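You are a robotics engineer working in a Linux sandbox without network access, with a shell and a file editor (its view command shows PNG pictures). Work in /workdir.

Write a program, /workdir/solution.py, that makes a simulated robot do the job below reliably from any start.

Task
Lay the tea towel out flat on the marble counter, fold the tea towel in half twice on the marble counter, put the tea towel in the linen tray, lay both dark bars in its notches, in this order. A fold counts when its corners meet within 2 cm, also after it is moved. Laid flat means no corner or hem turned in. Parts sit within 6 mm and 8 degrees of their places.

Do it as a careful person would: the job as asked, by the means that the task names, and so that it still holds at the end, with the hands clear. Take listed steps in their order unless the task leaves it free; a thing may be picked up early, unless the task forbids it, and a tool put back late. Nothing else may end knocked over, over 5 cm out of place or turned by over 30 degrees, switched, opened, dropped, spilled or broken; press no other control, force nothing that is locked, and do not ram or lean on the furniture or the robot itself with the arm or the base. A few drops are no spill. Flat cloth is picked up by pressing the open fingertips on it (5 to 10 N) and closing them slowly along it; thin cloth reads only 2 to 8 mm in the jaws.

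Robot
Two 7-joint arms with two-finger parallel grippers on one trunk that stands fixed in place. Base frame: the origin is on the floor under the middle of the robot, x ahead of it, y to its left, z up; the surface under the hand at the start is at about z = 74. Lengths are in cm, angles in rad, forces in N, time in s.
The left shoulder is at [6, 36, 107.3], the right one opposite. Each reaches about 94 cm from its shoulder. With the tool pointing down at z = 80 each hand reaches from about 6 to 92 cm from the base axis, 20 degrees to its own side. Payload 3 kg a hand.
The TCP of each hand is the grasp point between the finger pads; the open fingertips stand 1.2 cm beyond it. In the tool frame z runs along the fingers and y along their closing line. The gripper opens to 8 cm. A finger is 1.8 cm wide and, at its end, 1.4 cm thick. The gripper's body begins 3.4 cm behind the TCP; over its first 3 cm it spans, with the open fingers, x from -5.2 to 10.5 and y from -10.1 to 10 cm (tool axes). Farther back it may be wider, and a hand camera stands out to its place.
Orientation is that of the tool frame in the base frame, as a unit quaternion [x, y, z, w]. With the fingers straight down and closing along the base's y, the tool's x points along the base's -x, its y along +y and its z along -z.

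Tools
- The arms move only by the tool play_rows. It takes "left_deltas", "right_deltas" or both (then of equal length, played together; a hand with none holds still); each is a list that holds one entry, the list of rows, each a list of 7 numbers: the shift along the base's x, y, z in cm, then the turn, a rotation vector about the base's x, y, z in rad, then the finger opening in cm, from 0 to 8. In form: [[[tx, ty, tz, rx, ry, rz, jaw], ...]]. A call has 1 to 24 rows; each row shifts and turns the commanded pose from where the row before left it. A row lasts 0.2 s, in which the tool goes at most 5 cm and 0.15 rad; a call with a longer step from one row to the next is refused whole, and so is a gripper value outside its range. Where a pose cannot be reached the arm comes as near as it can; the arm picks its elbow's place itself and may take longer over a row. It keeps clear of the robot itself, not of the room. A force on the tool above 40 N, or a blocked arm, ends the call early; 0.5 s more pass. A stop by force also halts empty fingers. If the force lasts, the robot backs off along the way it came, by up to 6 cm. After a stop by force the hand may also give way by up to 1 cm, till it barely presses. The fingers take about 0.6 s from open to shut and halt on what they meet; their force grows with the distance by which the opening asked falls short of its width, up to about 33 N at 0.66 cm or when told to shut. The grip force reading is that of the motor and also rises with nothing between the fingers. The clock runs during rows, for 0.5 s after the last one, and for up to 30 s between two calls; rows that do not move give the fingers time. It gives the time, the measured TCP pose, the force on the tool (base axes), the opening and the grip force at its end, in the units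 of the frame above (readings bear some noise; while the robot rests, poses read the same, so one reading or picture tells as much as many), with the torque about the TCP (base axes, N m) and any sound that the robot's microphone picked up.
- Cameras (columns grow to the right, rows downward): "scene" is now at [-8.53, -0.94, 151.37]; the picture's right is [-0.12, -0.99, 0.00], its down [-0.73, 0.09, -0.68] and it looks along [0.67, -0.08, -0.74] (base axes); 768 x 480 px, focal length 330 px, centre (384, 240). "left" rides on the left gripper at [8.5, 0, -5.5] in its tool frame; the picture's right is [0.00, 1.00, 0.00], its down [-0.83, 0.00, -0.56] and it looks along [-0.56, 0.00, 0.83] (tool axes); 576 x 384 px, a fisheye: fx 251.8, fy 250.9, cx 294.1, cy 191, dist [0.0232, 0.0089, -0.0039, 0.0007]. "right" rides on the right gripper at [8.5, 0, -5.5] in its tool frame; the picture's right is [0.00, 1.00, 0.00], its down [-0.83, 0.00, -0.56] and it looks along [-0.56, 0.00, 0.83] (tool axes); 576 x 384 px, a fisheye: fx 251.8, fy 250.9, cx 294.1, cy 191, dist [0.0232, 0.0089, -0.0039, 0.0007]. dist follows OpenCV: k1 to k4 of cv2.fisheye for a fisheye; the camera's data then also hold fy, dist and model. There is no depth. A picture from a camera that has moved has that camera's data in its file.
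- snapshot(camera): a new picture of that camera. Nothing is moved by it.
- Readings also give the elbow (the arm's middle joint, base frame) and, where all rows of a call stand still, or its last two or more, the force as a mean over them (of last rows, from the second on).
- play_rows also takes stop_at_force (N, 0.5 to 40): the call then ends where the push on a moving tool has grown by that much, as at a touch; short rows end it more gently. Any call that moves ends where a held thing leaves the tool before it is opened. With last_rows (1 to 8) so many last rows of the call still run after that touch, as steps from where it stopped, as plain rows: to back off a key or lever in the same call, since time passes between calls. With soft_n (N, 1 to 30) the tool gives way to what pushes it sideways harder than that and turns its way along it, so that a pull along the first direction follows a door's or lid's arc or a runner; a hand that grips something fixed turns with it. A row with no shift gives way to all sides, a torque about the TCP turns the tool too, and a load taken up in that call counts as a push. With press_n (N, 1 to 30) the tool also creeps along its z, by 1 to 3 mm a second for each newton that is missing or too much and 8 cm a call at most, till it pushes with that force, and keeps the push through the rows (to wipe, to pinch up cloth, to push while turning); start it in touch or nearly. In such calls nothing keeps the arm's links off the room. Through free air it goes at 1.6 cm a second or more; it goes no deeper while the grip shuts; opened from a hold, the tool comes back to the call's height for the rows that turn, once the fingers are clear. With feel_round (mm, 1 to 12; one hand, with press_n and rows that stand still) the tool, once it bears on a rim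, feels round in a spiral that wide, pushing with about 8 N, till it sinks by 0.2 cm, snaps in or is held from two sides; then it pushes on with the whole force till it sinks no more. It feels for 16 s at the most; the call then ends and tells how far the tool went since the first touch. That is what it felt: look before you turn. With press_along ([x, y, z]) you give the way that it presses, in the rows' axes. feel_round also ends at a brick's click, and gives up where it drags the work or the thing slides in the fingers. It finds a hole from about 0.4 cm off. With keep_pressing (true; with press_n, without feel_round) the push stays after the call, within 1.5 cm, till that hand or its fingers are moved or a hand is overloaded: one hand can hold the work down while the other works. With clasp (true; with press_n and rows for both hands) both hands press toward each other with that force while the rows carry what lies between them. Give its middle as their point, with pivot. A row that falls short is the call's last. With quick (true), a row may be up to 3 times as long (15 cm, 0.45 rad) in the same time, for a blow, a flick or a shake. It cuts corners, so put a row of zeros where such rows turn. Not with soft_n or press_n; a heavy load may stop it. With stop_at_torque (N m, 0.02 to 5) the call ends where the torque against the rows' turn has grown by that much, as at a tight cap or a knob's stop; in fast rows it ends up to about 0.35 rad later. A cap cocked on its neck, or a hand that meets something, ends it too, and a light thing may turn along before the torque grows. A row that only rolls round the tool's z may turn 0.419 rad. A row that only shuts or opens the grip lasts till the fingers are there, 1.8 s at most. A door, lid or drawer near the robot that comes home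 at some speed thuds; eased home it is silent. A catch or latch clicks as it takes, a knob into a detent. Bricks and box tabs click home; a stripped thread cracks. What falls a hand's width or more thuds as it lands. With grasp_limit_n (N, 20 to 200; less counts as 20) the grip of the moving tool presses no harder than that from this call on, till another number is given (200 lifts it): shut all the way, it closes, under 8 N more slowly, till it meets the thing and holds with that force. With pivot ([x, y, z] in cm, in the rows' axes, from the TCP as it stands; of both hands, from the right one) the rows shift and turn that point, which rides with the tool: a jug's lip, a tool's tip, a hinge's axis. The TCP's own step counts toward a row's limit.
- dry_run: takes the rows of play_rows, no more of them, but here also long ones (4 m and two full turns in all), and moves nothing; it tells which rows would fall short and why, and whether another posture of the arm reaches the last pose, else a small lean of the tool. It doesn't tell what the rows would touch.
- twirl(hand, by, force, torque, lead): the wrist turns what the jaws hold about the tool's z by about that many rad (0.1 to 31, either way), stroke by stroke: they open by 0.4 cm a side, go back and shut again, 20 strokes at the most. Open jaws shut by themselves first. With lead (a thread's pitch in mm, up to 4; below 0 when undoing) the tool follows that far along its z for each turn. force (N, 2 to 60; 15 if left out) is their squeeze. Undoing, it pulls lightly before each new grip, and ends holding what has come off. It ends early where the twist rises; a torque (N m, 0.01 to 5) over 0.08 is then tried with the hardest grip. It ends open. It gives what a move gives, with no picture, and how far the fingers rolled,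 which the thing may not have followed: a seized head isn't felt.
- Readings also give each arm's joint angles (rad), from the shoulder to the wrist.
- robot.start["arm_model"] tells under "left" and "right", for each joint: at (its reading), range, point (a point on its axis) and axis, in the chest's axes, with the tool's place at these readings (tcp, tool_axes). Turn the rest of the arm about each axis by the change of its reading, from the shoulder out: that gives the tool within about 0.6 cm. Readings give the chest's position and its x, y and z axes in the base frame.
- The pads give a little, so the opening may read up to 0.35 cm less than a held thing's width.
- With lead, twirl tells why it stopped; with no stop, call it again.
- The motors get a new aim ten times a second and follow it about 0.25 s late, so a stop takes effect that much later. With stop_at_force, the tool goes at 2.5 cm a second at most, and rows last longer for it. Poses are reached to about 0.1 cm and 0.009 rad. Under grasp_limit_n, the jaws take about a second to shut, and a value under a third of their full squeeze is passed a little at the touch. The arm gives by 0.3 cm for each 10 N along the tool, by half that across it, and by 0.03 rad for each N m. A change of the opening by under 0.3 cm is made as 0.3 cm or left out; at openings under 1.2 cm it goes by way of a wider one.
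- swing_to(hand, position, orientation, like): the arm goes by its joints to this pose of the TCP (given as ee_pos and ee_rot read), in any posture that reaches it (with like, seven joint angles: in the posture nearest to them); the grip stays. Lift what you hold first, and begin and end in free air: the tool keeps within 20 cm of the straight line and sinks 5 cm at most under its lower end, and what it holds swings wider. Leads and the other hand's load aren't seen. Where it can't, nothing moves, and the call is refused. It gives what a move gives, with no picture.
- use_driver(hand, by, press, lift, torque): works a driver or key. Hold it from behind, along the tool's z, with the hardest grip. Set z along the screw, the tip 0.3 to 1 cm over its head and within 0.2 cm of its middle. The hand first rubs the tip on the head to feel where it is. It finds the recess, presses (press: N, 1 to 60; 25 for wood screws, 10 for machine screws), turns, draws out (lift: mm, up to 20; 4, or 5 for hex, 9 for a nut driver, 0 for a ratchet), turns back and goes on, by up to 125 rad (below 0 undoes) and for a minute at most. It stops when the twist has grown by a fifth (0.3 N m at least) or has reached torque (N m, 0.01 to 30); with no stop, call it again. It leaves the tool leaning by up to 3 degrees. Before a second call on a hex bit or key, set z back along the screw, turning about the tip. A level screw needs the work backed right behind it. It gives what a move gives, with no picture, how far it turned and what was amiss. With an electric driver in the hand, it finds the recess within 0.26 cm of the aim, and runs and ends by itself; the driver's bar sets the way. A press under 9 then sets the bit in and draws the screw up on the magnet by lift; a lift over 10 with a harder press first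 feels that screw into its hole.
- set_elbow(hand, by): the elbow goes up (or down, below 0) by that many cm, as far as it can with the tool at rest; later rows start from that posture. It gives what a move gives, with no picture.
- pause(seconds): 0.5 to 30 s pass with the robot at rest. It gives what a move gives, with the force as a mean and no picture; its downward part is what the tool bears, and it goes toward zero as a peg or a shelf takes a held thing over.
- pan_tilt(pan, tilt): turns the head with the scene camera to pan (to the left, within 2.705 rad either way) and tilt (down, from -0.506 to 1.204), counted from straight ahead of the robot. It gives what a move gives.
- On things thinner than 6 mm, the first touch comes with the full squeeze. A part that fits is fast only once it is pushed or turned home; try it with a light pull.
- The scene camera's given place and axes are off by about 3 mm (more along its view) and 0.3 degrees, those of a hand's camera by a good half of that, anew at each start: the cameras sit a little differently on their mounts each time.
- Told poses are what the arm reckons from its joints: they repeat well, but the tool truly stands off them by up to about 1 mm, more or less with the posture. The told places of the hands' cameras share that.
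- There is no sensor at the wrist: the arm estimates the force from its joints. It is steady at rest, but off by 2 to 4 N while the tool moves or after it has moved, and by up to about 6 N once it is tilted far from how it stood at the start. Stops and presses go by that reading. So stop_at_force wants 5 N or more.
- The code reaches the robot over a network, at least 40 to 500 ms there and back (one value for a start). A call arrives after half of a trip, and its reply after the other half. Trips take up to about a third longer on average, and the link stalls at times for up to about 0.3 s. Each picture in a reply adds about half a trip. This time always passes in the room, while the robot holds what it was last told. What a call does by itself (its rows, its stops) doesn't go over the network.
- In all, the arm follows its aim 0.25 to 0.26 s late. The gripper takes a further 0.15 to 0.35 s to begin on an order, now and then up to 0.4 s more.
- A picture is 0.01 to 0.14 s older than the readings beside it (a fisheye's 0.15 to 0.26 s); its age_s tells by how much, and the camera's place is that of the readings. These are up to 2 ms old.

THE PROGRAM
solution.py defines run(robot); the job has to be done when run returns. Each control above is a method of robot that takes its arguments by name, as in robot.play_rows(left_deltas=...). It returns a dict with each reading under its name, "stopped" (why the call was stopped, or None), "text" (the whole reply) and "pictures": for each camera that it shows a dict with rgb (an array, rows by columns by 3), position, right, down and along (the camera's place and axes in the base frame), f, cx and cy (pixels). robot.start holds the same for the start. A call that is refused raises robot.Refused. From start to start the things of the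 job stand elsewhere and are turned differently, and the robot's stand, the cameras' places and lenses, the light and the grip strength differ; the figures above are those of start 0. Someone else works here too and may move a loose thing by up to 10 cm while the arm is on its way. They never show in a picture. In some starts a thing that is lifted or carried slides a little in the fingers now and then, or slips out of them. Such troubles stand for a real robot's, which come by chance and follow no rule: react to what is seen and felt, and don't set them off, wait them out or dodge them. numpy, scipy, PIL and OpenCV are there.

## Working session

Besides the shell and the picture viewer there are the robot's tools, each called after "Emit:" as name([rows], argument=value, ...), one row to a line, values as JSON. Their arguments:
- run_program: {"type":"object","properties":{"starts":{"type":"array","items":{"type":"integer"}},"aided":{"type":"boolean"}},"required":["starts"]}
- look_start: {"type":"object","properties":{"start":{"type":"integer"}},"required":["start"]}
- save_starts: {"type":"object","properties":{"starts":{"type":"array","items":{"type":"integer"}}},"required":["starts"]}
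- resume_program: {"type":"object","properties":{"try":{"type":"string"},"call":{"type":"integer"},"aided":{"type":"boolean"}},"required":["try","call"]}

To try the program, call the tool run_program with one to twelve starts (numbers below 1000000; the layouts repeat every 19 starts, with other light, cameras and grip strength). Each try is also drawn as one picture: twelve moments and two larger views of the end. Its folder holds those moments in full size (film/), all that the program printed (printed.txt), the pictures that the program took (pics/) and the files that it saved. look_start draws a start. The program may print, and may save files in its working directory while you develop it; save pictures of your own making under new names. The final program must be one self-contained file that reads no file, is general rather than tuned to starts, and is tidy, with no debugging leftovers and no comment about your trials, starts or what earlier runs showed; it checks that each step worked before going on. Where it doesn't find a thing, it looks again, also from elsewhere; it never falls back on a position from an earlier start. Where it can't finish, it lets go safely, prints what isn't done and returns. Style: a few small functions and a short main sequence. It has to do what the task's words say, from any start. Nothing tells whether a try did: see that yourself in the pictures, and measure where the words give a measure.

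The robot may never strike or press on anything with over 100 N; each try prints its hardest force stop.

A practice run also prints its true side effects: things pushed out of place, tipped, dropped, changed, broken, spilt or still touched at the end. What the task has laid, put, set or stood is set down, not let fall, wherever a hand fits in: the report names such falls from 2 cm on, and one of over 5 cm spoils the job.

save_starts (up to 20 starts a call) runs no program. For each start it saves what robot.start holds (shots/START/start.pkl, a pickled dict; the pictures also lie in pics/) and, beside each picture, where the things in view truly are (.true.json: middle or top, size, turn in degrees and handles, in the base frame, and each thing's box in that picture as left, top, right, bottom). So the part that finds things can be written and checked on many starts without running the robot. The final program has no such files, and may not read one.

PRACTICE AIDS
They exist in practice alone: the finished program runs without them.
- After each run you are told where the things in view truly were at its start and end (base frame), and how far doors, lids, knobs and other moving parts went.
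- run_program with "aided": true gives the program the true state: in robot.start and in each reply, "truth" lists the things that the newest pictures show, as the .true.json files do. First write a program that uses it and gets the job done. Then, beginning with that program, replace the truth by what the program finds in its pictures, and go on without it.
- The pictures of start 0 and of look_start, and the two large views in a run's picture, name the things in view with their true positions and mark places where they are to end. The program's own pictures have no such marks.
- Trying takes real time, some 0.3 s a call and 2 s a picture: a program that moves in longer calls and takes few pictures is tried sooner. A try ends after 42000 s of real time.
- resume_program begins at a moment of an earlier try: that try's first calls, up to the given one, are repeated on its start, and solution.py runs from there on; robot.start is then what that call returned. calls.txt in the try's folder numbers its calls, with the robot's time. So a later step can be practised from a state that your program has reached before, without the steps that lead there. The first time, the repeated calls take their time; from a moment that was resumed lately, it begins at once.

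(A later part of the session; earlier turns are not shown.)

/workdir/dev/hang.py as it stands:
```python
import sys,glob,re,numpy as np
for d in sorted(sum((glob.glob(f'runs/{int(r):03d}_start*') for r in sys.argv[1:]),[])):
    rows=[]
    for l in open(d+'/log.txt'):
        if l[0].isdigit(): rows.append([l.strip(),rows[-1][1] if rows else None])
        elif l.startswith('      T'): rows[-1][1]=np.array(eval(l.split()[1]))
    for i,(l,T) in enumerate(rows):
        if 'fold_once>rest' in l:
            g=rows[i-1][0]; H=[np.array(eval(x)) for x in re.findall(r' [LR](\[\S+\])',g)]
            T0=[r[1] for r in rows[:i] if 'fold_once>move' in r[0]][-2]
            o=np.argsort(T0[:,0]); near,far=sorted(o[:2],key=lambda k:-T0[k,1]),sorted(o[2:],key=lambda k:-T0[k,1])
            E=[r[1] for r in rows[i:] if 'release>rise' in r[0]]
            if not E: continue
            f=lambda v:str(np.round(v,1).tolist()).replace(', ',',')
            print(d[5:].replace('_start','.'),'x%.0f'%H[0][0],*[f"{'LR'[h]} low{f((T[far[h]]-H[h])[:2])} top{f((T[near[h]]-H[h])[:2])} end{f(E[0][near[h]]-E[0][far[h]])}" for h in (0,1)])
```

Emit:
run_program(starts=[64,66,69,71,73,74,75,76,77,78,79,80], aided=true)

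```text
start 64: the program ran to its end; ended at 287 s after 121 calls; force stops 0; side effects: none; picture: runs/052_start64/film.png
truly, at the start (base frame, cm): tea towel middle [57.1, 19.9, 76.0], its own corners [[41.4, 24.2, 74.1], [53.5, 14.0, 74.1], [69.8, 21.6, 74.1], [62.9, 31.0, 74.1]], 24% lying open; marble counter top [60.0, -14.0, 74.0], turned 90.0 degrees; linen tray top [58.5, -52.0, 74.8], turned -90.0 degrees; dark bar middle [34.4, -50.7, 74.8], turned -100.0 degrees; dark bar middle [40.2, -51.5, 74.8], turned -90.0 degrees; mailer leaflet middle [78.5, -10.1, 88.7], turned -98.0 degrees; linen tray middle [58.5, -52.0, 76.3], turned -90.0 degrees
truly, at the end (base frame, cm): tea towel middle [61.0, -53.4, 76.3], its own corners [[46.4, -47.7, 77.2], [47.8, -43.5, 77.3], [47.4, -43.2, 76.9], [68.0, -60.8, 74.9]], 23% lying open; marble counter top [60.0, -14.0, 74.0], turned 90.0 degrees; linen tray top [58.5, -52.0, 74.8], turned -90.0 degrees; dark bar middle [34.4, -50.7, 74.8], turned -100.0 degrees; dark bar middle [40.2, -51.5, 74.8], turned -90.0 degrees; wing nut middle [40.0, 42.5, 75.2], turned -120.0 degrees; thick washer middle [51.5, 43.5, 74.4], turned -90.0 degrees; wing nut middle [44.5, 49.5, 75.2], turned -70.0 degrees; pusher block middle [59.0, 42.5, 75.8], turned -90.0 degrees; thick washer middle [52.5, 50.0, 74.4], turned -90.0 degrees; linen tray middle [58.5, -52.0, 76.3], turned -90.0 degrees; follower disc middle [63.0, 50.0, 75.8], turned -90.0 degrees; press bar middle [38.5, 65.0, 74.9], turned -88.0 degrees
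truly, parts that move: blue mailer left front ear turns from 90 (shut) to 0 (open) degrees: -0 at the start, -0 to -0 on the way, -0 at the end; blue mailer front wall turns from 90 (shut) to 0 (open) degrees: 0 at the start, 0 to 0 on the way, 0 at the end

start 66: the program ran to its end; ended at 195 s after 83 calls; force stops 0; side effects: none; picture: runs/052_start66/film.png
truly, at the start (base frame, cm): tea towel middle [51.8, 35.2, 76.2], its own corners [[35.4, 32.4, 74.1], [49.0, 28.6, 74.1], [62.5, 42.7, 74.1], [57.3, 38.6, 77.5]], 21% lying open; marble counter top [64.9, 1.0, 74.0], turned 90.0 degrees; linen tray top [63.5, -37.0, 74.8], turned -90.0 degrees; dark bar middle [39.1, -29.6, 74.8], turned -92.0 degrees; dark bar middle [45.3, -44.2, 74.8], turned -96.0 degrees; linen tray middle [63.5, -37.0, 76.3], turned -90.0 degrees; mailer leaflet middle [77.1, 3.1, 88.7], turned -77.0 degrees
truly, at the end (base frame, cm): tea towel middle [50.8, 17.9, 74.2], its own corners [[44.1, 41.0, 74.3], [44.6, -4.4, 74.5], [41.2, -5.3, 74.1], [41.4, 40.0, 74.1]], 54% lying open; marble counter top [64.9, 1.0, 74.0], turned 90.0 degrees; linen tray top [63.5, -37.0, 74.8], turned -90.0 degrees; dark bar middle [39.1, -29.6, 74.8], turned -92.0 degrees; dark bar middle [45.3, -44.2, 74.8], turned -96.0 degrees; wing nut middle [45.0, 57.5, 75.2], turned -120.0 degrees; thick washer middle [56.5, 58.5, 74.4], turned -90.0 degrees; wing nut middle [49.5, 64.5, 75.2], turned -70.0 degrees; linen tray middle [63.5, -37.0, 76.3], turned -90.0 degrees; pusher block middle [64.0, 57.5, 75.8], turned -90.0 degrees; thick washer middle [57.5, 65.0, 74.4], turned -90.0 degrees; follower disc middle [68.0, 65.0, 75.8], turned -90.0 degrees
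truly, parts that move: blue mailer front wall turns from 90 (shut) to 0 (open) degrees: 0 at the start, 0 to 0 on the way, 0 at the end; blue mailer right front ear turns from 90 (shut) to 0 (open) degrees: -0 at the start, -0 to -0 on the way, -0 at the end; blue mailer right outer wall turns from 90 (shut) to 0 (open) degrees: -0 at the start, -0 to -0 on the way, -0 at the end

start 69: the program ran to its end; ended at 221 s after 101 calls; force stops 0; side effects: none; picture: runs/052_start69/film.png
truly, at the start (base frame, cm): tea towel middle [59.9, 36.0, 76.1], its own corners [[44.1, 34.7, 74.1], [58.9, 29.5, 74.1], [69.5, 43.6, 74.1], [64.8, 41.6, 75.9]], 23% lying open; marble counter top [69.9, 1.0, 74.0], turned 90.0 degrees; linen tray top [68.5, -37.0, 74.8], turned -90.0 degrees; dark bar middle [44.8, -37.5, 74.8], turned -93.0 degrees; dark bar middle [51.1, -37.2, 74.8], turned -95.0 degrees; mailer leaflet middle [89.1, 0.4, 88.7], turned -80.0 degrees; linen tray middle [68.5, -37.0, 76.3], turned -90.0 degrees
truly, at the end (base frame, cm): tea towel middle [50.5, 9.4, 74.4], its own corners [[36.1, 9.7, 73.5], [37.9, 11.0, 75.1], [39.7, 11.8, 74.6], [37.2, 9.6, 72.0]], 26% lying open; marble counter top [69.9, 1.0, 74.0], turned 90.0 degrees; linen tray top [68.5, -37.0, 74.8], turned -90.0 degrees; dark bar middle [44.8, -37.5, 74.8], turned -93.0 degrees; dark bar middle [51.1, -37.2, 74.8], turned -95.0 degrees; wing nut middle [50.0, 57.5, 75.2], turned -120.0 degrees; thick washer middle [61.5, 58.5, 74.4], turned -90.0 degrees; wing nut middle [54.5, 64.5, 75.2], turned -70.0 degrees; linen tray middle [68.5, -37.0, 76.3], turned -90.0 degrees; pusher block middle [69.0, 57.5, 75.8], turned -90.0 degrees; thick washer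 middle [62.5, 65.0, 74.4], turned -90.0 degrees; follower disc middle [73.0, 65.0, 75.8], turned -90.0 degrees
truly, parts that move: blue mailer front wall turns from 90 (shut) to 0 (open) degrees: 0 at the start, 0 to 0 on the way, 0 at the end; blue mailer right front ear turns from 90 (shut) to 0 (open) degrees: -0 at the start, -0 to -0 on the way, -0 at the end

start 71: the program ran to its end; ended at 237 s after 112 calls; force stops 0; side effects: none; picture: runs/052_start71/film.png
truly, at the start (base frame, cm): tea towel middle [61.7, 40.0, 75.9], its own corners [[45.5, 37.3, 74.1], [60.0, 33.6, 74.1], [71.1, 49.2, 74.1], [65.2, 47.1, 75.0]], 23% lying open; marble counter top [74.9, 6.0, 74.0], turned 90.0 degrees; linen tray top [73.5, -32.0, 74.8], turned -90.0 degrees; dark bar middle [50.5, -26.4, 74.8], turned -93.0 degrees; dark bar middle [54.5, -30.7, 74.8], turned -90.0 degrees; linen tray middle [73.5, -32.0, 76.3], turned -90.0 degrees; copper hopper middle [70.5, -57.8, 76.3], turned -90.0 degrees; grounds drawer middle [56.4, -57.8, 76.3], turned -90.0 degrees; hopper lid middle [80.5, -53.3, 74.7], turned -90.0 degrees
truly, at the end (base frame, cm): tea towel middle [73.3, -32.8, 75.4], its own corners [[61.3, -40.7, 75.1], [62.4, -40.9, 75.9], [62.6, -40.5, 75.9], [61.8, -40.4, 74.9]], 25% lying open; marble counter top [74.9, 6.0, 74.0], turned 90.0 degrees; linen tray top [73.5, -32.0, 74.8], turned -90.0 degrees; dark bar middle [50.5, -26.4, 74.8], turned -93.0 degrees; dark bar middle [54.5, -30.7, 74.8], turned -90.0 degrees; linen tray middle [73.5, -32.0, 76.3], turned -90.0 degrees; wing nut middle [55.0, 62.5, 75.2], turned -120.0 degrees; hopper lid middle [80.5, -53.3, 74.7], turned -90.0 degrees; copper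 hopper middle [70.5, -57.8, 76.3], turned -90.0 degrees; thick washer middle [66.5, 63.5, 74.4], turned -90.0 degrees; wing nut middle [59.5, 69.5, 75.2], turned -70.0 degrees; pusher block middle [74.0, 62.5, 75.8], turned -90.0 degrees; grounds drawer middle [56.4, -57.8, 76.3], turned -90.0 degrees; thick washer middle [67.5, 70.0, 74.4], turned -90.0 degrees; ring burr middle [79.5, -63.3, 75.1], turned -20.0 degrees; follower disc middle [78.0, 70.0, 75.8], turned -90.0 degrees
truly, parts that move: blue mailer left inner wall turns from 90 (shut) to 0 (open) degrees: -0 at the start, -0 to -0 on the way, -0 at the end; blue mailer left outer wall turns from 90 (shut) to 0 (open) degrees: -0 at the start, -0 to -0 on the way, -0 at the end; blue mailer left front ear turns from 90 (shut) to 0 (open) degrees: -0 at the start, -0 to -0 on the way, -0 at the end; blue mailer front wall turns from 90 (shut) to 0 (open) degrees: 0 at the start, 0 to 0 on the way, 0 at the end

start 73: the program ran to its end; ended at 262 s after 107 calls; force stops 0; side effects: none; picture: runs/052_start73/film.png
truly, at the start (base frame, cm): tea towel middle [75.2, 31.8, 76.0], its own corners [[59.0, 34.9, 74.1], [70.8, 25.8, 74.1], [86.5, 35.0, 74.1], [82.3, 37.4, 74.1]], 23% lying open; marble counter top [75.0, -4.0, 74.0], turned 90.0 degrees; linen tray top [73.5, -42.0, 74.8], turned -90.0 degrees; dark bar middle [48.3, -41.6, 74.8], turned -94.0 degrees; dark bar middle [54.2, -33.8, 74.8], turned -98.0 degrees; wing nut middle [55.0, 52.5, 75.2], turned -120.0 degrees; linen tray middle [73.5, -42.0, 76.3], turned -90.0 degrees
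truly, at the end (base frame, cm): tea towel middle [72.3, -43.0, 75.5], its own corners [[60.8, -51.3, 75.5], [61.4, -50.7, 75.9], [61.6, -50.1, 75.7], [61.2, -51.3, 74.9]], 25% lying open; marble counter top [75.0, -4.0, 74.0], turned 90.0 degrees; linen tray top [73.5, -42.0, 74.8], turned -90.0 degrees; dark bar middle [48.3, -41.6, 74.8], turned -94.0 degrees; dark bar middle [54.2, -33.8, 74.8], turned -98.0 degrees; linen tray middle [73.5, -42.0, 76.3], turned -90.0 degrees; wing nut middle [55.0, 52.5, 75.2], turned -120.0 degrees; hopper lid middle [80.5, -63.3, 74.7], turned -90.0 degrees; thick washer middle [66.5, 53.5, 74.4], turned -90.0 degrees; copper hopper middle [70.5, -67.8, 76.3], turned -90.0 degrees; wing nut middle [59.5, 59.5, 75.2], turned -70.0 degrees; pusher block middle [74.0, 52.5, 75.8], turned -90.0 degrees; thick washer middle [67.5, 60.0, 74.4], turned -90.0 degrees; grounds drawer middle [56.4, -67.8, 76.3], turned -90.0 degrees; ring burr middle [79.5, -73.3, 75.1], turned -20.0 degrees; follower disc middle [78.0, 60.0, 75.8], turned -90.0 degrees
truly, parts that move: blue mailer left inner wall turns from 90 (shut) to 0 (open) degrees: -0 at the start, -0 to -0 on the way, -0 at the end; blue mailer left outer wall turns from 90 (shut) to 0 (open) degrees: -0 at the start, -0 to -0 on the way, -0 at the end; blue mailer left front ear turns from 90 (shut) to 0 (open) degrees: -0 at the start, -0 to -0 on the way, -0 at the end; blue mailer front wall turns from 90 (shut) to 0 (open) degrees: -0 at the start, -0 to -0 on the way, -0 at the end; blue mailer right front ear turns from 90 (shut) to 0 (open) degrees: -0 at the start, -0 to -0 on the way, -0 at the end; blue mailer right outer wall turns from 90 (shut) to 0 (open) degrees: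 -0 at the start, -0 to -0 on the way, -0 at the end; blue mailer right inner wall turns from 90 (shut) to 0 (open) degrees: -0 at the start, -0 to -0 on the way, -0 at the end

start 74: the program ran to its end; ended at 285 s after 107 calls; force stops 0; side effects: none; picture: runs/052_start74/film.png
truly, at the start (base frame, cm): tea towel middle [60.0, 28.2, 76.1], its own corners [[44.4, 31.5, 74.1], [56.0, 22.7, 74.1], [70.5, 32.5, 74.1], [65.5, 33.4, 78.6]], 22% lying open; marble counter top [70.0, -4.0, 74.0], turned 90.0 degrees; linen tray top [68.5, -42.0, 74.8], turned -90.0 degrees; dark bar middle [45.0, -40.8, 74.8], turned -95.0 degrees; dark bar middle [50.9, -41.0, 74.8], turned 92.0 degrees; mailer leaflet middle [86.6, 6.6, 88.7], turned -77.0 degrees; linen tray middle [68.5, -42.0, 76.3], turned -90.0 degrees
truly, at the end (base frame, cm): tea towel middle [67.9, -43.2, 75.4], its own corners [[55.9, -50.9, 75.0], [56.4, -50.8, 75.7], [57.0, -50.4, 76.8], [56.3, -50.6, 74.9]], 25% lying open; marble counter top [70.0, -4.0, 74.0], turned 90.0 degrees; linen tray top [68.5, -42.0, 74.8], turned -90.0 degrees; dark bar middle [45.0, -40.8, 74.8], turned -95.0 degrees; dark bar middle [50.9, -41.0, 74.8], turned 92.0 degrees; linen tray middle [68.5, -42.0, 76.3], turned -90.0 degrees; wing nut middle [50.0, 52.5, 75.2], turned -120.0 degrees; hopper lid middle [75.5, -63.3, 74.7], turned -90.0 degrees; thick washer middle [61.5, 53.5, 74.4], turned -90.0 degrees; copper hopper middle [65.5, -67.8, 76.3], turned -90.0 degrees; wing nut middle [54.5, 59.5, 75.2], turned -70.0 degrees; pusher block middle [69.0, 52.5, 75.8], turned -90.0 degrees; thick washer middle [62.5, 60.0, 74.4], turned -90.0 degrees; grounds drawer middle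 [51.4, -67.8, 76.3], turned -90.0 degrees; ring burr middle [74.5, -73.3, 75.1], turned -20.0 degrees; follower disc middle [73.0, 60.0, 75.8], turned -90.0 degrees
truly, parts that move: blue mailer left inner wall turns from 90 (shut) to 0 (open) degrees: -0 at the start, -0 to -0 on the way, -0 at the end; blue mailer left outer wall turns from 90 (shut) to 0 (open) degrees: -0 at the start, -0 to -0 on the way, -0 at the end; blue mailer left front ear turns from 90 (shut) to 0 (open) degrees: -0 at the start, -0 to -0 on the way, -0 at the end; blue mailer front wall turns from 90 (shut) to 0 (open) degrees: 0 at the start, 0 to 0 on the way, 0 at the end

start 75: the program ran to its end; ended at 488 s after 200 calls; force stops 0; side effects: none; picture: runs/052_start75/film.png
truly, at the start (base frame, cm): tea towel middle [65.3, 27.7, 76.3], its own corners [[49.5, 24.2, 74.1], [63.8, 21.2, 74.1], [73.7, 34.7, 74.1], [64.4, 26.8, 80.0]], 20% lying open; marble counter top [74.9, -4.0, 74.0], turned 90.0 degrees; linen tray top [73.5, -42.0, 74.8], turned -90.0 degrees; dark bar middle [49.6, -42.7, 74.8], turned -96.0 degrees; dark bar middle [55.5, -33.6, 74.8], turned -87.0 degrees; linen tray middle [73.5, -42.0, 76.3], turned -90.0 degrees; wing nut middle [55.0, 52.5, 75.2], turned -120.0 degrees; thick washer middle [66.5, 53.5, 74.4], turned -90.0 degrees; grounds drawer middle [56.4, -67.8, 76.3], turned -90.0 degrees; pusher block middle [74.0, 52.5, 75.8], turned -90.0 degrees
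truly, at the end (base frame, cm): tea towel middle [64.5, 13.2, 74.1], its own corners [[46.7, 36.2, 74.1], [47.2, -9.3, 74.1], [81.4, -8.0, 75.7], [81.7, 35.0, 74.9]], 97% lying open; marble counter top [74.9, -4.0, 74.0], turned 90.0 degrees; linen tray top [73.5, -42.0, 74.8], turned -90.0 degrees; dark bar middle [49.6, -42.7, 74.8], turned -96.0 degrees; dark bar middle [55.5, -33.6, 74.8], turned -87.0 degrees; wing nut middle [55.0, 52.5, 75.2], turned -120.0 degrees; thick washer middle [66.5, 53.5, 74.4], turned -90.0 degrees; wing nut middle [59.5, 59.5, 75.2], turned -70.0 degrees; linen tray middle [73.5, -42.0, 76.3], turned -90.0 degrees; pusher block middle [74.0, 52.5, 75.8], turned -90.0 degrees; thick washer middle [67.5, 60.0, 74.4], turned -90.0 degrees; follower disc middle [78.0, 60.0, 75.8], turned -90.0 degrees
truly, parts that move: blue mailer front wall turns from 90 (shut) to 0 (open) degrees: 0 at the start, 0 to 0 on the way, 0 at the end; blue mailer right front ear turns from 90 (shut) to 0 (open) degrees: -0 at the start, -0 to -0 on the way, -0 at the end

start 76: the program ran to its end; ended at 253 s after 117 calls; force stops 0; side effects: none; picture: runs/052_start76/film.png
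truly, at the start (base frame, cm): tea towel middle [66.6, 24.0, 76.1], its own corners [[51.0, 19.4, 74.1], [65.8, 16.9, 74.1], [74.7, 32.6, 74.1], [68.4, 25.5, 81.4]], 22% lying open; marble counter top [74.9, -9.0, 74.0], turned 90.0 degrees; linen tray top [73.5, -47.0, 74.8], turned -90.0 degrees; dark bar middle [51.4, -42.7, 74.8], turned -93.0 degrees; dark bar middle [56.5, -46.5, 74.8], turned -92.0 degrees; linen tray middle [73.5, -47.0, 76.3], turned -90.0 degrees; grounds drawer middle [56.4, -72.8, 76.3], turned -90.0 degrees
truly, at the end (base frame, cm): tea towel middle [73.6, -47.6, 75.4], its own corners [[62.1, -56.1, 75.2], [62.1, -55.3, 76.0], [63.0, -55.0, 76.2], [62.6, -56.0, 74.9]], 24% lying open; marble counter top [74.9, -9.0, 74.0], turned 90.0 degrees; linen tray top [73.5, -47.0, 74.8], turned -90.0 degrees; dark bar middle [51.4, -42.7, 74.8], turned -93.0 degrees; dark bar middle [56.5, -46.5, 74.8], turned -92.0 degrees; wing nut middle [55.0, 47.5, 75.2], turned -120.0 degrees; thick washer middle [66.5, 48.5, 74.4], turned -90.0 degrees; wing nut middle [59.5, 54.5, 75.2], turned -70.0 degrees; linen tray middle [73.5, -47.0, 76.3], turned -90.0 degrees; pusher block middle [74.0, 47.5, 75.8], turned -90.0 degrees; thick washer middle [67.5, 55.0, 74.4], turned -90.0 degrees; follower disc middle [78.0, 55.0, 75.8], turned -90.0 degrees
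truly, parts that move: blue mailer left inner wall turns from 90 (shut) to 0 (open) degrees: -0 at the start, -0 to -0 on the way, -0 at the end; blue mailer left front ear turns from 90 (shut) to 0 (open) degrees: -0 at the start, -0 to -0 on the way, -0 at the end; blue mailer front wall turns from 90 (shut) to 0 (open) degrees: 0 at the start, 0 to 0 on the way, 0 at the end

start 77: the program ran to its end; ended at 283 s after 120 calls; force stops 0; side effects: none; picture: runs/052_start77/film.png
truly, at the start (base frame, cm): tea towel middle [62.6, 39.8, 76.1], its own corners [[47.0, 38.2, 74.1], [60.8, 33.1, 74.1], [70.7, 48.0, 74.1], [62.8, 39.2, 79.0]], 21% lying open; marble counter top [64.9, 1.0, 74.0], turned 90.0 degrees; linen tray top [63.5, -37.0, 74.8], turned -90.0 degrees; dark bar middle [41.1, -30.3, 74.8], turned -88.0 degrees; dark bar middle [45.9, -35.5, 74.8], turned -91.0 degrees; mailer leaflet middle [78.6, 12.9, 88.7], turned -93.0 degrees; linen tray middle [63.5, -37.0, 76.3], turned -90.0 degrees; pusher block middle [64.0, 57.5, 75.8], turned -90.0 degrees; thick washer middle [56.5, 58.5, 74.4], turned -90.0 degrees; wing nut middle [45.0, 57.5, 75.2], turned -120.0 degrees
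truly, at the end (base frame, cm): tea towel middle [62.6, -38.2, 75.3], its own corners [[51.1, -46.6, 75.2], [51.1, -45.7, 76.3], [52.4, -45.0, 76.3], [52.6, -45.4, 74.9]], 25% lying open; marble counter top [64.9, 1.0, 74.0], turned 90.0 degrees; linen tray top [63.5, -37.0, 74.8], turned -90.0 degrees; dark bar middle [41.1, -30.3, 74.8], turned -88.0 degrees; dark bar middle [45.9, -35.5, 74.8], turned -91.0 degrees; linen tray middle [63.5, -37.0, 76.3], turned -90.0 degrees; wing nut middle [45.0, 57.5, 75.2], turned -120.0 degrees; hopper lid middle [70.5, -58.3, 74.7], turned -90.0 degrees; thick washer middle [56.5, 58.5, 74.4], turned -90.0 degrees; copper hopper middle [60.5, -62.8, 76.3], turned -90.0 degrees; wing nut middle [49.5, 64.5, 75.2], turned -70.0 degrees; pusher block middle [64.0, 57.5, 75.8], turned -90.0 degrees; grounds drawer middle [46.4, -62.8, 76.3], turned -90.0 degrees; thick washer middle [57.5, 65.0, 74.4], turned -90.0 degrees; ring burr middle [69.5, -68.3, 75.1], turned -20.0 degrees; follower disc middle [68.0, 65.0, 75.8], turned -90.0 degrees
truly, parts that move: blue mailer left inner wall turns from 90 (shut) to 0 (open) degrees: -0 at the start, -0 to -0 on the way, -0 at the end; blue mailer left outer wall turns from 90 (shut) to 0 (open) degrees: -0 at the start, -0 to -0 on the way, -0 at the end; blue mailer left front ear turns from 90 (shut) to 0 (open) degrees: -0 at the start, -0 to -0 on the way, -0 at the end; blue mailer front wall turns from 90 (shut) to 0 (open) degrees: 0 at the start, 0 to 0 on the way, 0 at the end

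start 78: the program ran to its end; ended at 339 s after 149 calls; force stops 0; side effects: none; picture: runs/052_start78/film.png
truly, at the start (base frame, cm): tea towel middle [63.0, 27.7, 75.9], its own corners [[47.1, 24.6, 74.1], [60.1, 20.2, 74.1], [71.7, 35.6, 74.1], [67.3, 35.7, 74.7]], 21% lying open; marble counter top [70.0, -4.0, 74.0], turned 90.0 degrees; linen tray top [68.5, -42.0, 74.8], turned -90.0 degrees; dark bar middle [45.6, -32.1, 74.8], turned -95.0 degrees; dark bar middle [50.4, -37.3, 74.8], turned -91.0 degrees; mailer leaflet middle [86.4, -1.4, 88.7], turned -93.0 degrees; pusher block middle [69.0, 52.5, 75.8], turned -90.0 degrees; linen tray middle [68.5, -42.0, 76.3], turned -90.0 degrees; thick washer middle [61.5, 53.5, 74.4], turned -90.0 degrees; wing nut middle [50.0, 52.5, 75.2], turned -120.0 degrees; thick washer middle [62.5, 60.0, 74.4], turned -90.0 degrees; follower disc middle [73.0, 60.0, 75.8], turned -90.0 degrees
truly, at the end (base frame, cm): tea towel middle [67.0, -41.4, 75.4], its own corners [[56.9, -33.4, 76.5], [56.6, -32.7, 75.7], [56.4, -32.7, 75.9], [56.5, -33.2, 76.0]], 25% lying open; marble counter top [70.0, -4.0, 74.0], turned 90.0 degrees; linen tray top [68.5, -42.0, 74.8], turned -90.0 degrees; dark bar middle [45.6, -32.1, 74.8], turned -95.0 degrees; dark bar middle [50.4, -37.3, 74.8], turned -91.0 degrees; linen tray middle [68.5, -42.0, 76.3], turned -90.0 degrees; wing nut middle [50.0, 52.5, 75.2], turned -120.0 degrees; hopper lid middle [75.5, -63.3, 74.7], turned -90.0 degrees; thick washer middle [61.5, 53.5, 74.4], turned -90.0 degrees; copper hopper middle [65.5, -67.8, 76.3], turned -90.0 degrees; wing nut middle [54.5, 59.5, 75.2], turned -70.0 degrees; pusher block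 middle [69.0, 52.5, 75.8], turned -90.0 degrees; grounds drawer middle [51.4, -67.8, 76.3], turned -90.0 degrees; thick washer middle [62.5, 60.0, 74.4], turned -90.0 degrees; ring burr middle [74.5, -73.3, 75.1], turned -20.0 degrees; follower disc middle [73.0, 60.0, 75.8], turned -90.0 degrees
truly, parts that move: blue mailer left front ear turns from 90 (shut) to 0 (open) degrees: -0 at the start, -0 to -0 on the way, -0 at the end; blue mailer front wall turns from 90 (shut) to 0 (open) degrees: 0 at the start, 0 to 0 on the way, 0 at the end; blue mailer right front ear turns from 90 (shut) to 0 (open) degrees: -0 at the start, -0 to -0 on the way, -0 at the end; blue mailer right outer wall turns from 90 (shut) to 0 (open) degrees: -0 at the start, -0 to -0 on the way, -0 at the end; blue mailer right inner wall turns from 90 (shut) to 0 (open) degrees: -0 at the start, -0 to -0 on the way, -0 at the end

start 79: the program ran to its end; ended at 302 s after 118 calls; force stops 0; side effects: none; picture: runs/052_start79/film.png
truly, at the start (base frame, cm): tea towel middle [62.3, 28.4, 76.2], its own corners [[47.6, 22.1, 74.1], [62.6, 21.6, 74.1], [68.8, 38.5, 74.1], [63.6, 25.6, 79.7]], 22% lying open; marble counter top [70.0, -9.0, 74.0], turned 90.0 degrees; linen tray top [68.5, -47.0, 74.8], turned -90.0 degrees; dark bar middle [43.6, -43.6, 74.8], turned -92.0 degrees; dark bar middle [49.4, -45.6, 74.8], turned -79.0 degrees; mailer leaflet middle [87.4, -3.2, 88.7], turned -86.0 degrees; linen tray middle [68.5, -47.0, 76.3], turned -90.0 degrees
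truly, at the end (base frame, cm): tea towel middle [66.8, -47.8, 75.2], its own corners [[55.5, -56.5, 75.0], [56.2, -55.7, 75.6], [56.6, -55.0, 76.3], [55.8, -56.8, 74.9]], 26% lying open; marble counter top [70.0, -9.0, 74.0], turned 90.0 degrees; linen tray top [68.5, -47.0, 74.8], turned -90.0 degrees; dark bar middle [43.6, -43.6, 74.8], turned -92.0 degrees; dark bar middle [49.4, -45.6, 74.8], turned -79.0 degrees; linen tray middle [68.5, -47.0, 76.3], turned -90.0 degrees; wing nut middle [50.0, 47.5, 75.2], turned -120.0 degrees; hopper lid middle [75.5, -68.3, 74.7], turned -90.0 degrees; thick washer middle [61.5, 48.5, 74.4], turned -90.0 degrees; copper hopper middle [65.5, -72.8, 76.3], turned -90.0 degrees; wing nut middle [54.5, 54.5, 75.2], turned -70.0 degrees; pusher block middle [69.0, 47.5, 75.8], turned -90.0 degrees; thick washer middle [62.5, 55.0, 74.4], turned -90.0 degrees; grounds drawer middle [51.4, -72.8, 76.3], turned -90.0 degrees; ring burr middle [74.5, -78.3, 75.1], turned -20.0 degrees; follower disc middle [73.0, 55.0, 75.8], turned -90.0 degrees

start 80: the program ran to its end; ended at 463 s after 203 calls; force stops 0; side effects: none; picture: runs/052_start80/film.png
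truly, at the start (base frame, cm): tea towel middle [65.5, 37.1, 75.9], its own corners [[49.2, 35.2, 74.1], [64.2, 30.4, 74.1], [74.0, 45.8, 74.1], [70.2, 41.0, 75.1]], 23% lying open; marble counter top [69.9, -4.0, 74.0], turned 90.0 degrees; linen tray top [68.5, -42.0, 74.8], turned -90.0 degrees; dark bar middle [46.1, -42.8, 74.8], turned -90.0 degrees; dark bar middle [51.3, -41.4, 74.8], turned -88.0 degrees; mailer leaflet middle [87.5, -2.3, 88.7], turned -99.0 degrees; linen tray middle [68.5, -42.0, 76.3], turned -90.0 degrees
truly, at the end (base frame, cm): tea towel middle [59.6, 12.1, 74.1], its own corners [[77.7, 34.4, 74.3], [72.3, -7.5, 74.1], [41.4, -10.1, 74.1], [42.1, 35.0, 74.6]], 99% lying open; marble counter top [69.9, -4.0, 74.0], turned 90.0 degrees; linen tray top [68.5, -42.0, 74.8], turned -90.0 degrees; dark bar middle [46.1, -42.8, 74.8], turned -90.0 degrees; dark bar middle [51.3, -41.4, 74.8], turned -88.0 degrees; wing nut middle [50.0, 52.5, 75.2], turned -120.0 degrees; thick washer middle [61.5, 53.5, 74.4], turned -90.0 degrees; linen tray middle [68.5, -42.0, 76.3], turned -90.0 degrees; wing nut middle [54.5, 59.5, 75.2], turned -70.0 degrees; pusher block middle [69.0, 52.5, 75.8], turned -90.0 degrees; thick washer middle [62.5, 60.0, 74.4], turned -90.0 degrees; follower disc middle [73.0, 60.0, 75.8], turned -90.0 degrees
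truly, parts that move: blue mailer left front ear turns from 90 (shut) to 0 (open) degrees: -0 at the start, -0 to -0 on the way, -0 at the end; blue mailer front wall turns from 90 (shut) to 0 (open) degrees: 0 at the start, 0 to 0 on the way, 0 at the end; blue mailer right front ear turns from 90 (shut) to 0 (open) degrees: -0 at the start, -0 to -0 on the way, -0 at the end
```

```bash
cd /workdir; for d in runs/052_*; do mkdir -p keep/$(basename $d); cp -r $d/pics keep/$(basename $d)/; done; python3 dev/story.py 52 30 | cut -c1-420; python3 dev/hang.py 52; python3 dev/f2q.py 52
```

```text
s64 [287] 19:Lc0(2,0.25) ~ 29tail:Rc2(4,0.56) △ 43:Rc1(2,0.31) LAY U0.79@54(0.99) F1 59:L0.22R0.34 strip67=1.1,0.8 F2 71:L0.47 strip78=1.0,0.5 F2 82:L0.4 pack93=10.5 pack101=10.5 CLAMP tray118=27.2 {towel is out of shape} {towel is not folded and in the}
s66 [194] DRAW 24:Lc0(2,0.24) ~ 34tail:Rc2(4,0.53) △ 48:Rc1(1,0.28) LAY U0.42@59(0.95) SQUARE U0.60@67(0.95) F1 72:L0.42R0.45 strip80=2.9,3.5 {towel is out of shape} {towel is not folded and in the}
s69 [221] 19:Lc0(1,0.24) ~ 29tail:Rc2(2,0.56) △ 43:Rc1(1,0.24) LAY U0.76@54(0.99) F1 59:L0.48R0.38 strip67=1.2,1.1 F2 71:L0.28 pack82=3.9 pack90=4.4 CLAMP {grip missed the corners} {towel is not folded and in the}
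s71 [0] DRAW 24:Lc0(2,0.26) ~ 34tail:Rc2(3,0.45) △ 48:Rc1(2,0.24) LAY U0.85@59(0.97) F1 64:L0.21R0.22 strip72=1.2,0.9 F2 76:L0.66 pack87=1.3 pack95=2.3 CLAMP tray112=1.5
s73 [0] 19:Lc0(2,0.46) ~ 29tail:Rc2(1,0.82) △ 43:Rc1(2,0.26) LAY U0.67@54(0.99) F1 59:L0.48R0.54 strip67=1.0,0.6 F2 71:L0.7 pack82=1.2 pack90=1.5 CLAMP tray107=1.5
s74 [0] 19:Lc0(2,0.26) ~ 29tail:Rc2(2,0.48) △ 43:Rc1(2,0.26) LAY U0.91@54(0.97) F1 59:L0.38R0.45 strip67=1.0,0.9 F2 71:L0.7 pack82=2.0 pack90=2.6 CLAMP tray107=2.2
s75 [488] 19:Lc0(2,0.26) ~ 29tail:Rc2(1,0.49) △ 43:Rc1(2,0.24) LAY U2.68@54(0.97) SMOOTH U2.51@67(0.97) DRAW 84:Lc0(2,0.24)Rc1(2,0.0) 88:Rc1(2,0.44) LAY U3.51@99(0.98) SMOOTH U2.95@112(0.97) DRAW 129:Lc0(2,0.24)Rc1(2,0.27) LAY U2.83@140(0.99) DRAW 152:Lc0(2,0.24) ~ 162tail:Rc2(2,0.29) △ 176:Rc1(2,0.41) LAY U1.93@187(0.98) SMOOTH {towel is not laid flat} {towel is not folded and in the}
s76 [253] 19:Lc0(2,0.3) ~ 29tail:Rc2(4,0.12) △ 43:Rc1(2,0.23) LAY U0.67@54(0.98) F1 59:L0.41R0.28 strip67=0.9,0.7 F2 71:L0.51 pack82=1.5 pack90=2.0 pack97=1.8 CLAMP tray114=1.7 {towel does not lie neatly in t} {towel is not folded and in the}
s77 [0] 19:Lc0(2,0.23) ~ 29tail:Rc2(3,0.79) △ 43:Rc1(2,0.26) LAY U2.67@54(0.97) SMOOTH U0.53@67(0.99) F1 72:L0.56R0.66 strip80=0.6,0.6 F2 84:L0.3 pack95=2.2 pack103=3.1 CLAMP tray120=2.3
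s78 [0] 19:Lc0(2,0.2) ~ 29tail:Rc2(2,0.54) △ 49:Lc3(2,0.2) ~ 59tail:Rc1(1,0.24) △ 73:Rc2(1,0.42) LAY U1.87@84(0.97) SMOOTH U1.13@97(0.99) F1 102:L0.4R0.24 strip110=0.8,0.9 F2 114:L0.68 pack125=1.2 pack132=1.6 CLAMP tray149=1.1
s79 [0] 19:Lc0(1,0.22) ~ 29tail:Rc2(4,0.0) 33tail:Rc2(3,0.31) △ 47:Rc1(1,0.42) LAY U0.70@58(0.98) F1 63:L0.46R0.44 strip71=0.9,1.3 F2 75:L0.48 pack86=1.8 pack94=2.8 pack101=2.9 CLAMP tray118=2.4
s80 [463] 19:Lc0(1,0.69) ~ 29tail:Rc2(4,0.6) △ 49:Lc3(1,0.49) ~ 59tail:Rc1(2,0.27) △ 73:Rc2(2,0.33) LAY U4.06@84(0.98) SMOOTH U3.04@97(0.99) DRAW 114:Lc3(2,0.57)Rc2(2,0.27) LAY !115: the held thing left t {stopped in row 3 (left hand): } DRAW 136:Lc3(1,0.65) ~ !137: the held thing left t {stopped in row 3 (left hand): } DRAW 155:Lc3(1,0.2) ~ 165tail:Rc1(2,0.33) △ 179:Rc2(2,0.25) LAY U4.34@190(0.99) SMOOTH {towel is n
052.64 x26 L low[-0.7,2.3] top[-1.0,3.4] end[-0.6,0.9,0.0] R low[1.1,-2.5] top[1.1,-1.6] end[0.3,0.7,0.2]
052.66 x31 L low[-0.9,1.8] top[-1.7,3.1] end[2.7,1.0,0.2] R low[-0.2,-2.6] top[0.6,-1.9] end[3.4,0.9,0.4]
052.69 x36 L low[0.6,2.4] top[-0.9,2.9] end[0.1,0.5,1.1] R low[0.3,-2.7] top[0.4,-1.6] end[0.4,1.0,0.0]
052.71 x41 L low[1.5,2.1] top[1.1,3.2] end[-0.5,1.1,0.0] R low[-0.2,-3.0] top[-0.2,-2.3] end[-0.1,0.8,-0.3]
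052.73 x41 L low[0.0,2.3] top[-0.8,3.1] end[-0.3,0.9,0.2] R low[0.4,-2.6] top[0.3,-2.0] end[-0.2,0.6,-0.1]
052.74 x36 L low[-0.8,2.1] top[-1.1,3.1] end[-0.6,0.8,0.0] R low[0.8,-2.7] top[0.1,-2.2] end[0.0,0.7,0.6]
052.76 x41 L low[1.0,2.5] top[0.0,3.4] end[-0.5,0.8,0.0] R low[0.5,-2.6] top[0.3,-2.0] end[0.1,0.7,0.2]
052.77 x31 L low[1.1,2.4] top[0.0,3.2] end[-0.1,0.6,0.2] R low[2.9,-2.6] top[2.1,-2.2] end[-0.1,0.4,0.5]
052.78 x36 L low[0.8,2.6] top[0.1,1.8] end[0.1,-0.8,0.2] R low[0.0,-1.7] top[-0.3,-2.3] end[-0.6,0.0,0.7]
052.79 x36 L low[0.8,2.5] top[0.7,3.2] end[-0.3,0.8,0.0] R low[0.7,-2.6] top[-0.2,-1.5] end[-0.4,1.2,0.4]
052_start64  | grip 0.47 0.25 z[78.3, 78.4] 0.25 -> 45.9/45.9 | grip 0.4 0.34 z[74.5, 81.1] 0.34 -> 10.2/10.3 clamp 0.59 8.8/9.3 tray 27.1/27.2 end 27.1/27.2
052_start69  | grip 0.28 0.28 z[79.5, 79.7] 0.28 -> 4.0/4.1 clamp 0.32 3.3/3.6 clamp 4.02 4.1/4.1
052_start71  | grip 0.66 0.64 z[75.9, 76.3] 0.64 -> 1.2/1.5 clamp 0.51 1.2/1.4 tray 1.3/1.5 end 1.3/1.5
052_start73  | grip 0.7 0.67 z[76.6, 76.9] 0.68 -> 1.1/1.2 clamp 0.46 0.9/1.0 tray 1.4/1.5 end 1.4/1.5
052_start74  | grip 0.7 0.7 z[76.5, 78.1] 0.7 -> 1.2/3.0 clamp 0.45 1.0/1.2 tray 1.2/2.2 end 1.2/2.2
052_start76  | grip 0.51 0.32 z[78.9, 79.3] 0.32 -> 1.4/2.0 clamp 0.53 1.1/1.3 tray 1.4/1.7 end 1.4/1.7
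052_start77  | grip 0.3 0.3 z[80.1, 81.9] 0.3 -> 2.2/2.9 clamp 0.59 1.9/2.6 tray 2.1/2.3 end 2.1/2.3
052_start78  | grip 0.68 0.68 z[76.2, 76.4] 0.68 -> 0.4/1.3 clamp 0.54 1.5/1.8 tray 0.9/1.1 end 0.9/1.1
052_start79  | grip 0.48 0.48 z[78.2, 79.1] 0.48 -> 1.2/2.3 clamp 0.42 0.9/1.1 tray 2.0/2.4 end 2.0/2.4
```

```bash
cd /workdir; ls; wc -l src/*; cat dev/build.sh; ls runs | tail -30
```

```text
__pycache__
dev
keep
old
pics
runs
shots
solution.py
src
start0
v
   55 src/p0_head.py
  284 src/p1_see.py
  143 src/p2_things.py
  181 src/p3_move.py
  315 src/p4_towel.py
  165 src/p5_fold.py
  112 src/p6_bars.py
 1255 total
#!/bin/bash
# build.sh [experiment]  -> solution.py ; "final" leaves the wrapper out
cd /workdir
if [ "$1" = final ]; then cat src/p*.py > solution.py; else cat src/p*.py dev/spy.py ${1:+dev/$1.py} > solution.py; fi
python -m py_compile solution.py && wc -l solution.py
048_start47
048_start9
049_start28
049_start47
049_start9
050_start57
050_start58
050_start59
050_start60
050_start61
050_start62
050_start63
050_start65
050_start67
050_start68
050_start70
050_start72
051_start7
052_start64
052_start66
052_start69
052_start71
052_start73
052_start74
052_start75
052_start76
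052_start77
052_start78
052_start79
052_start80
```

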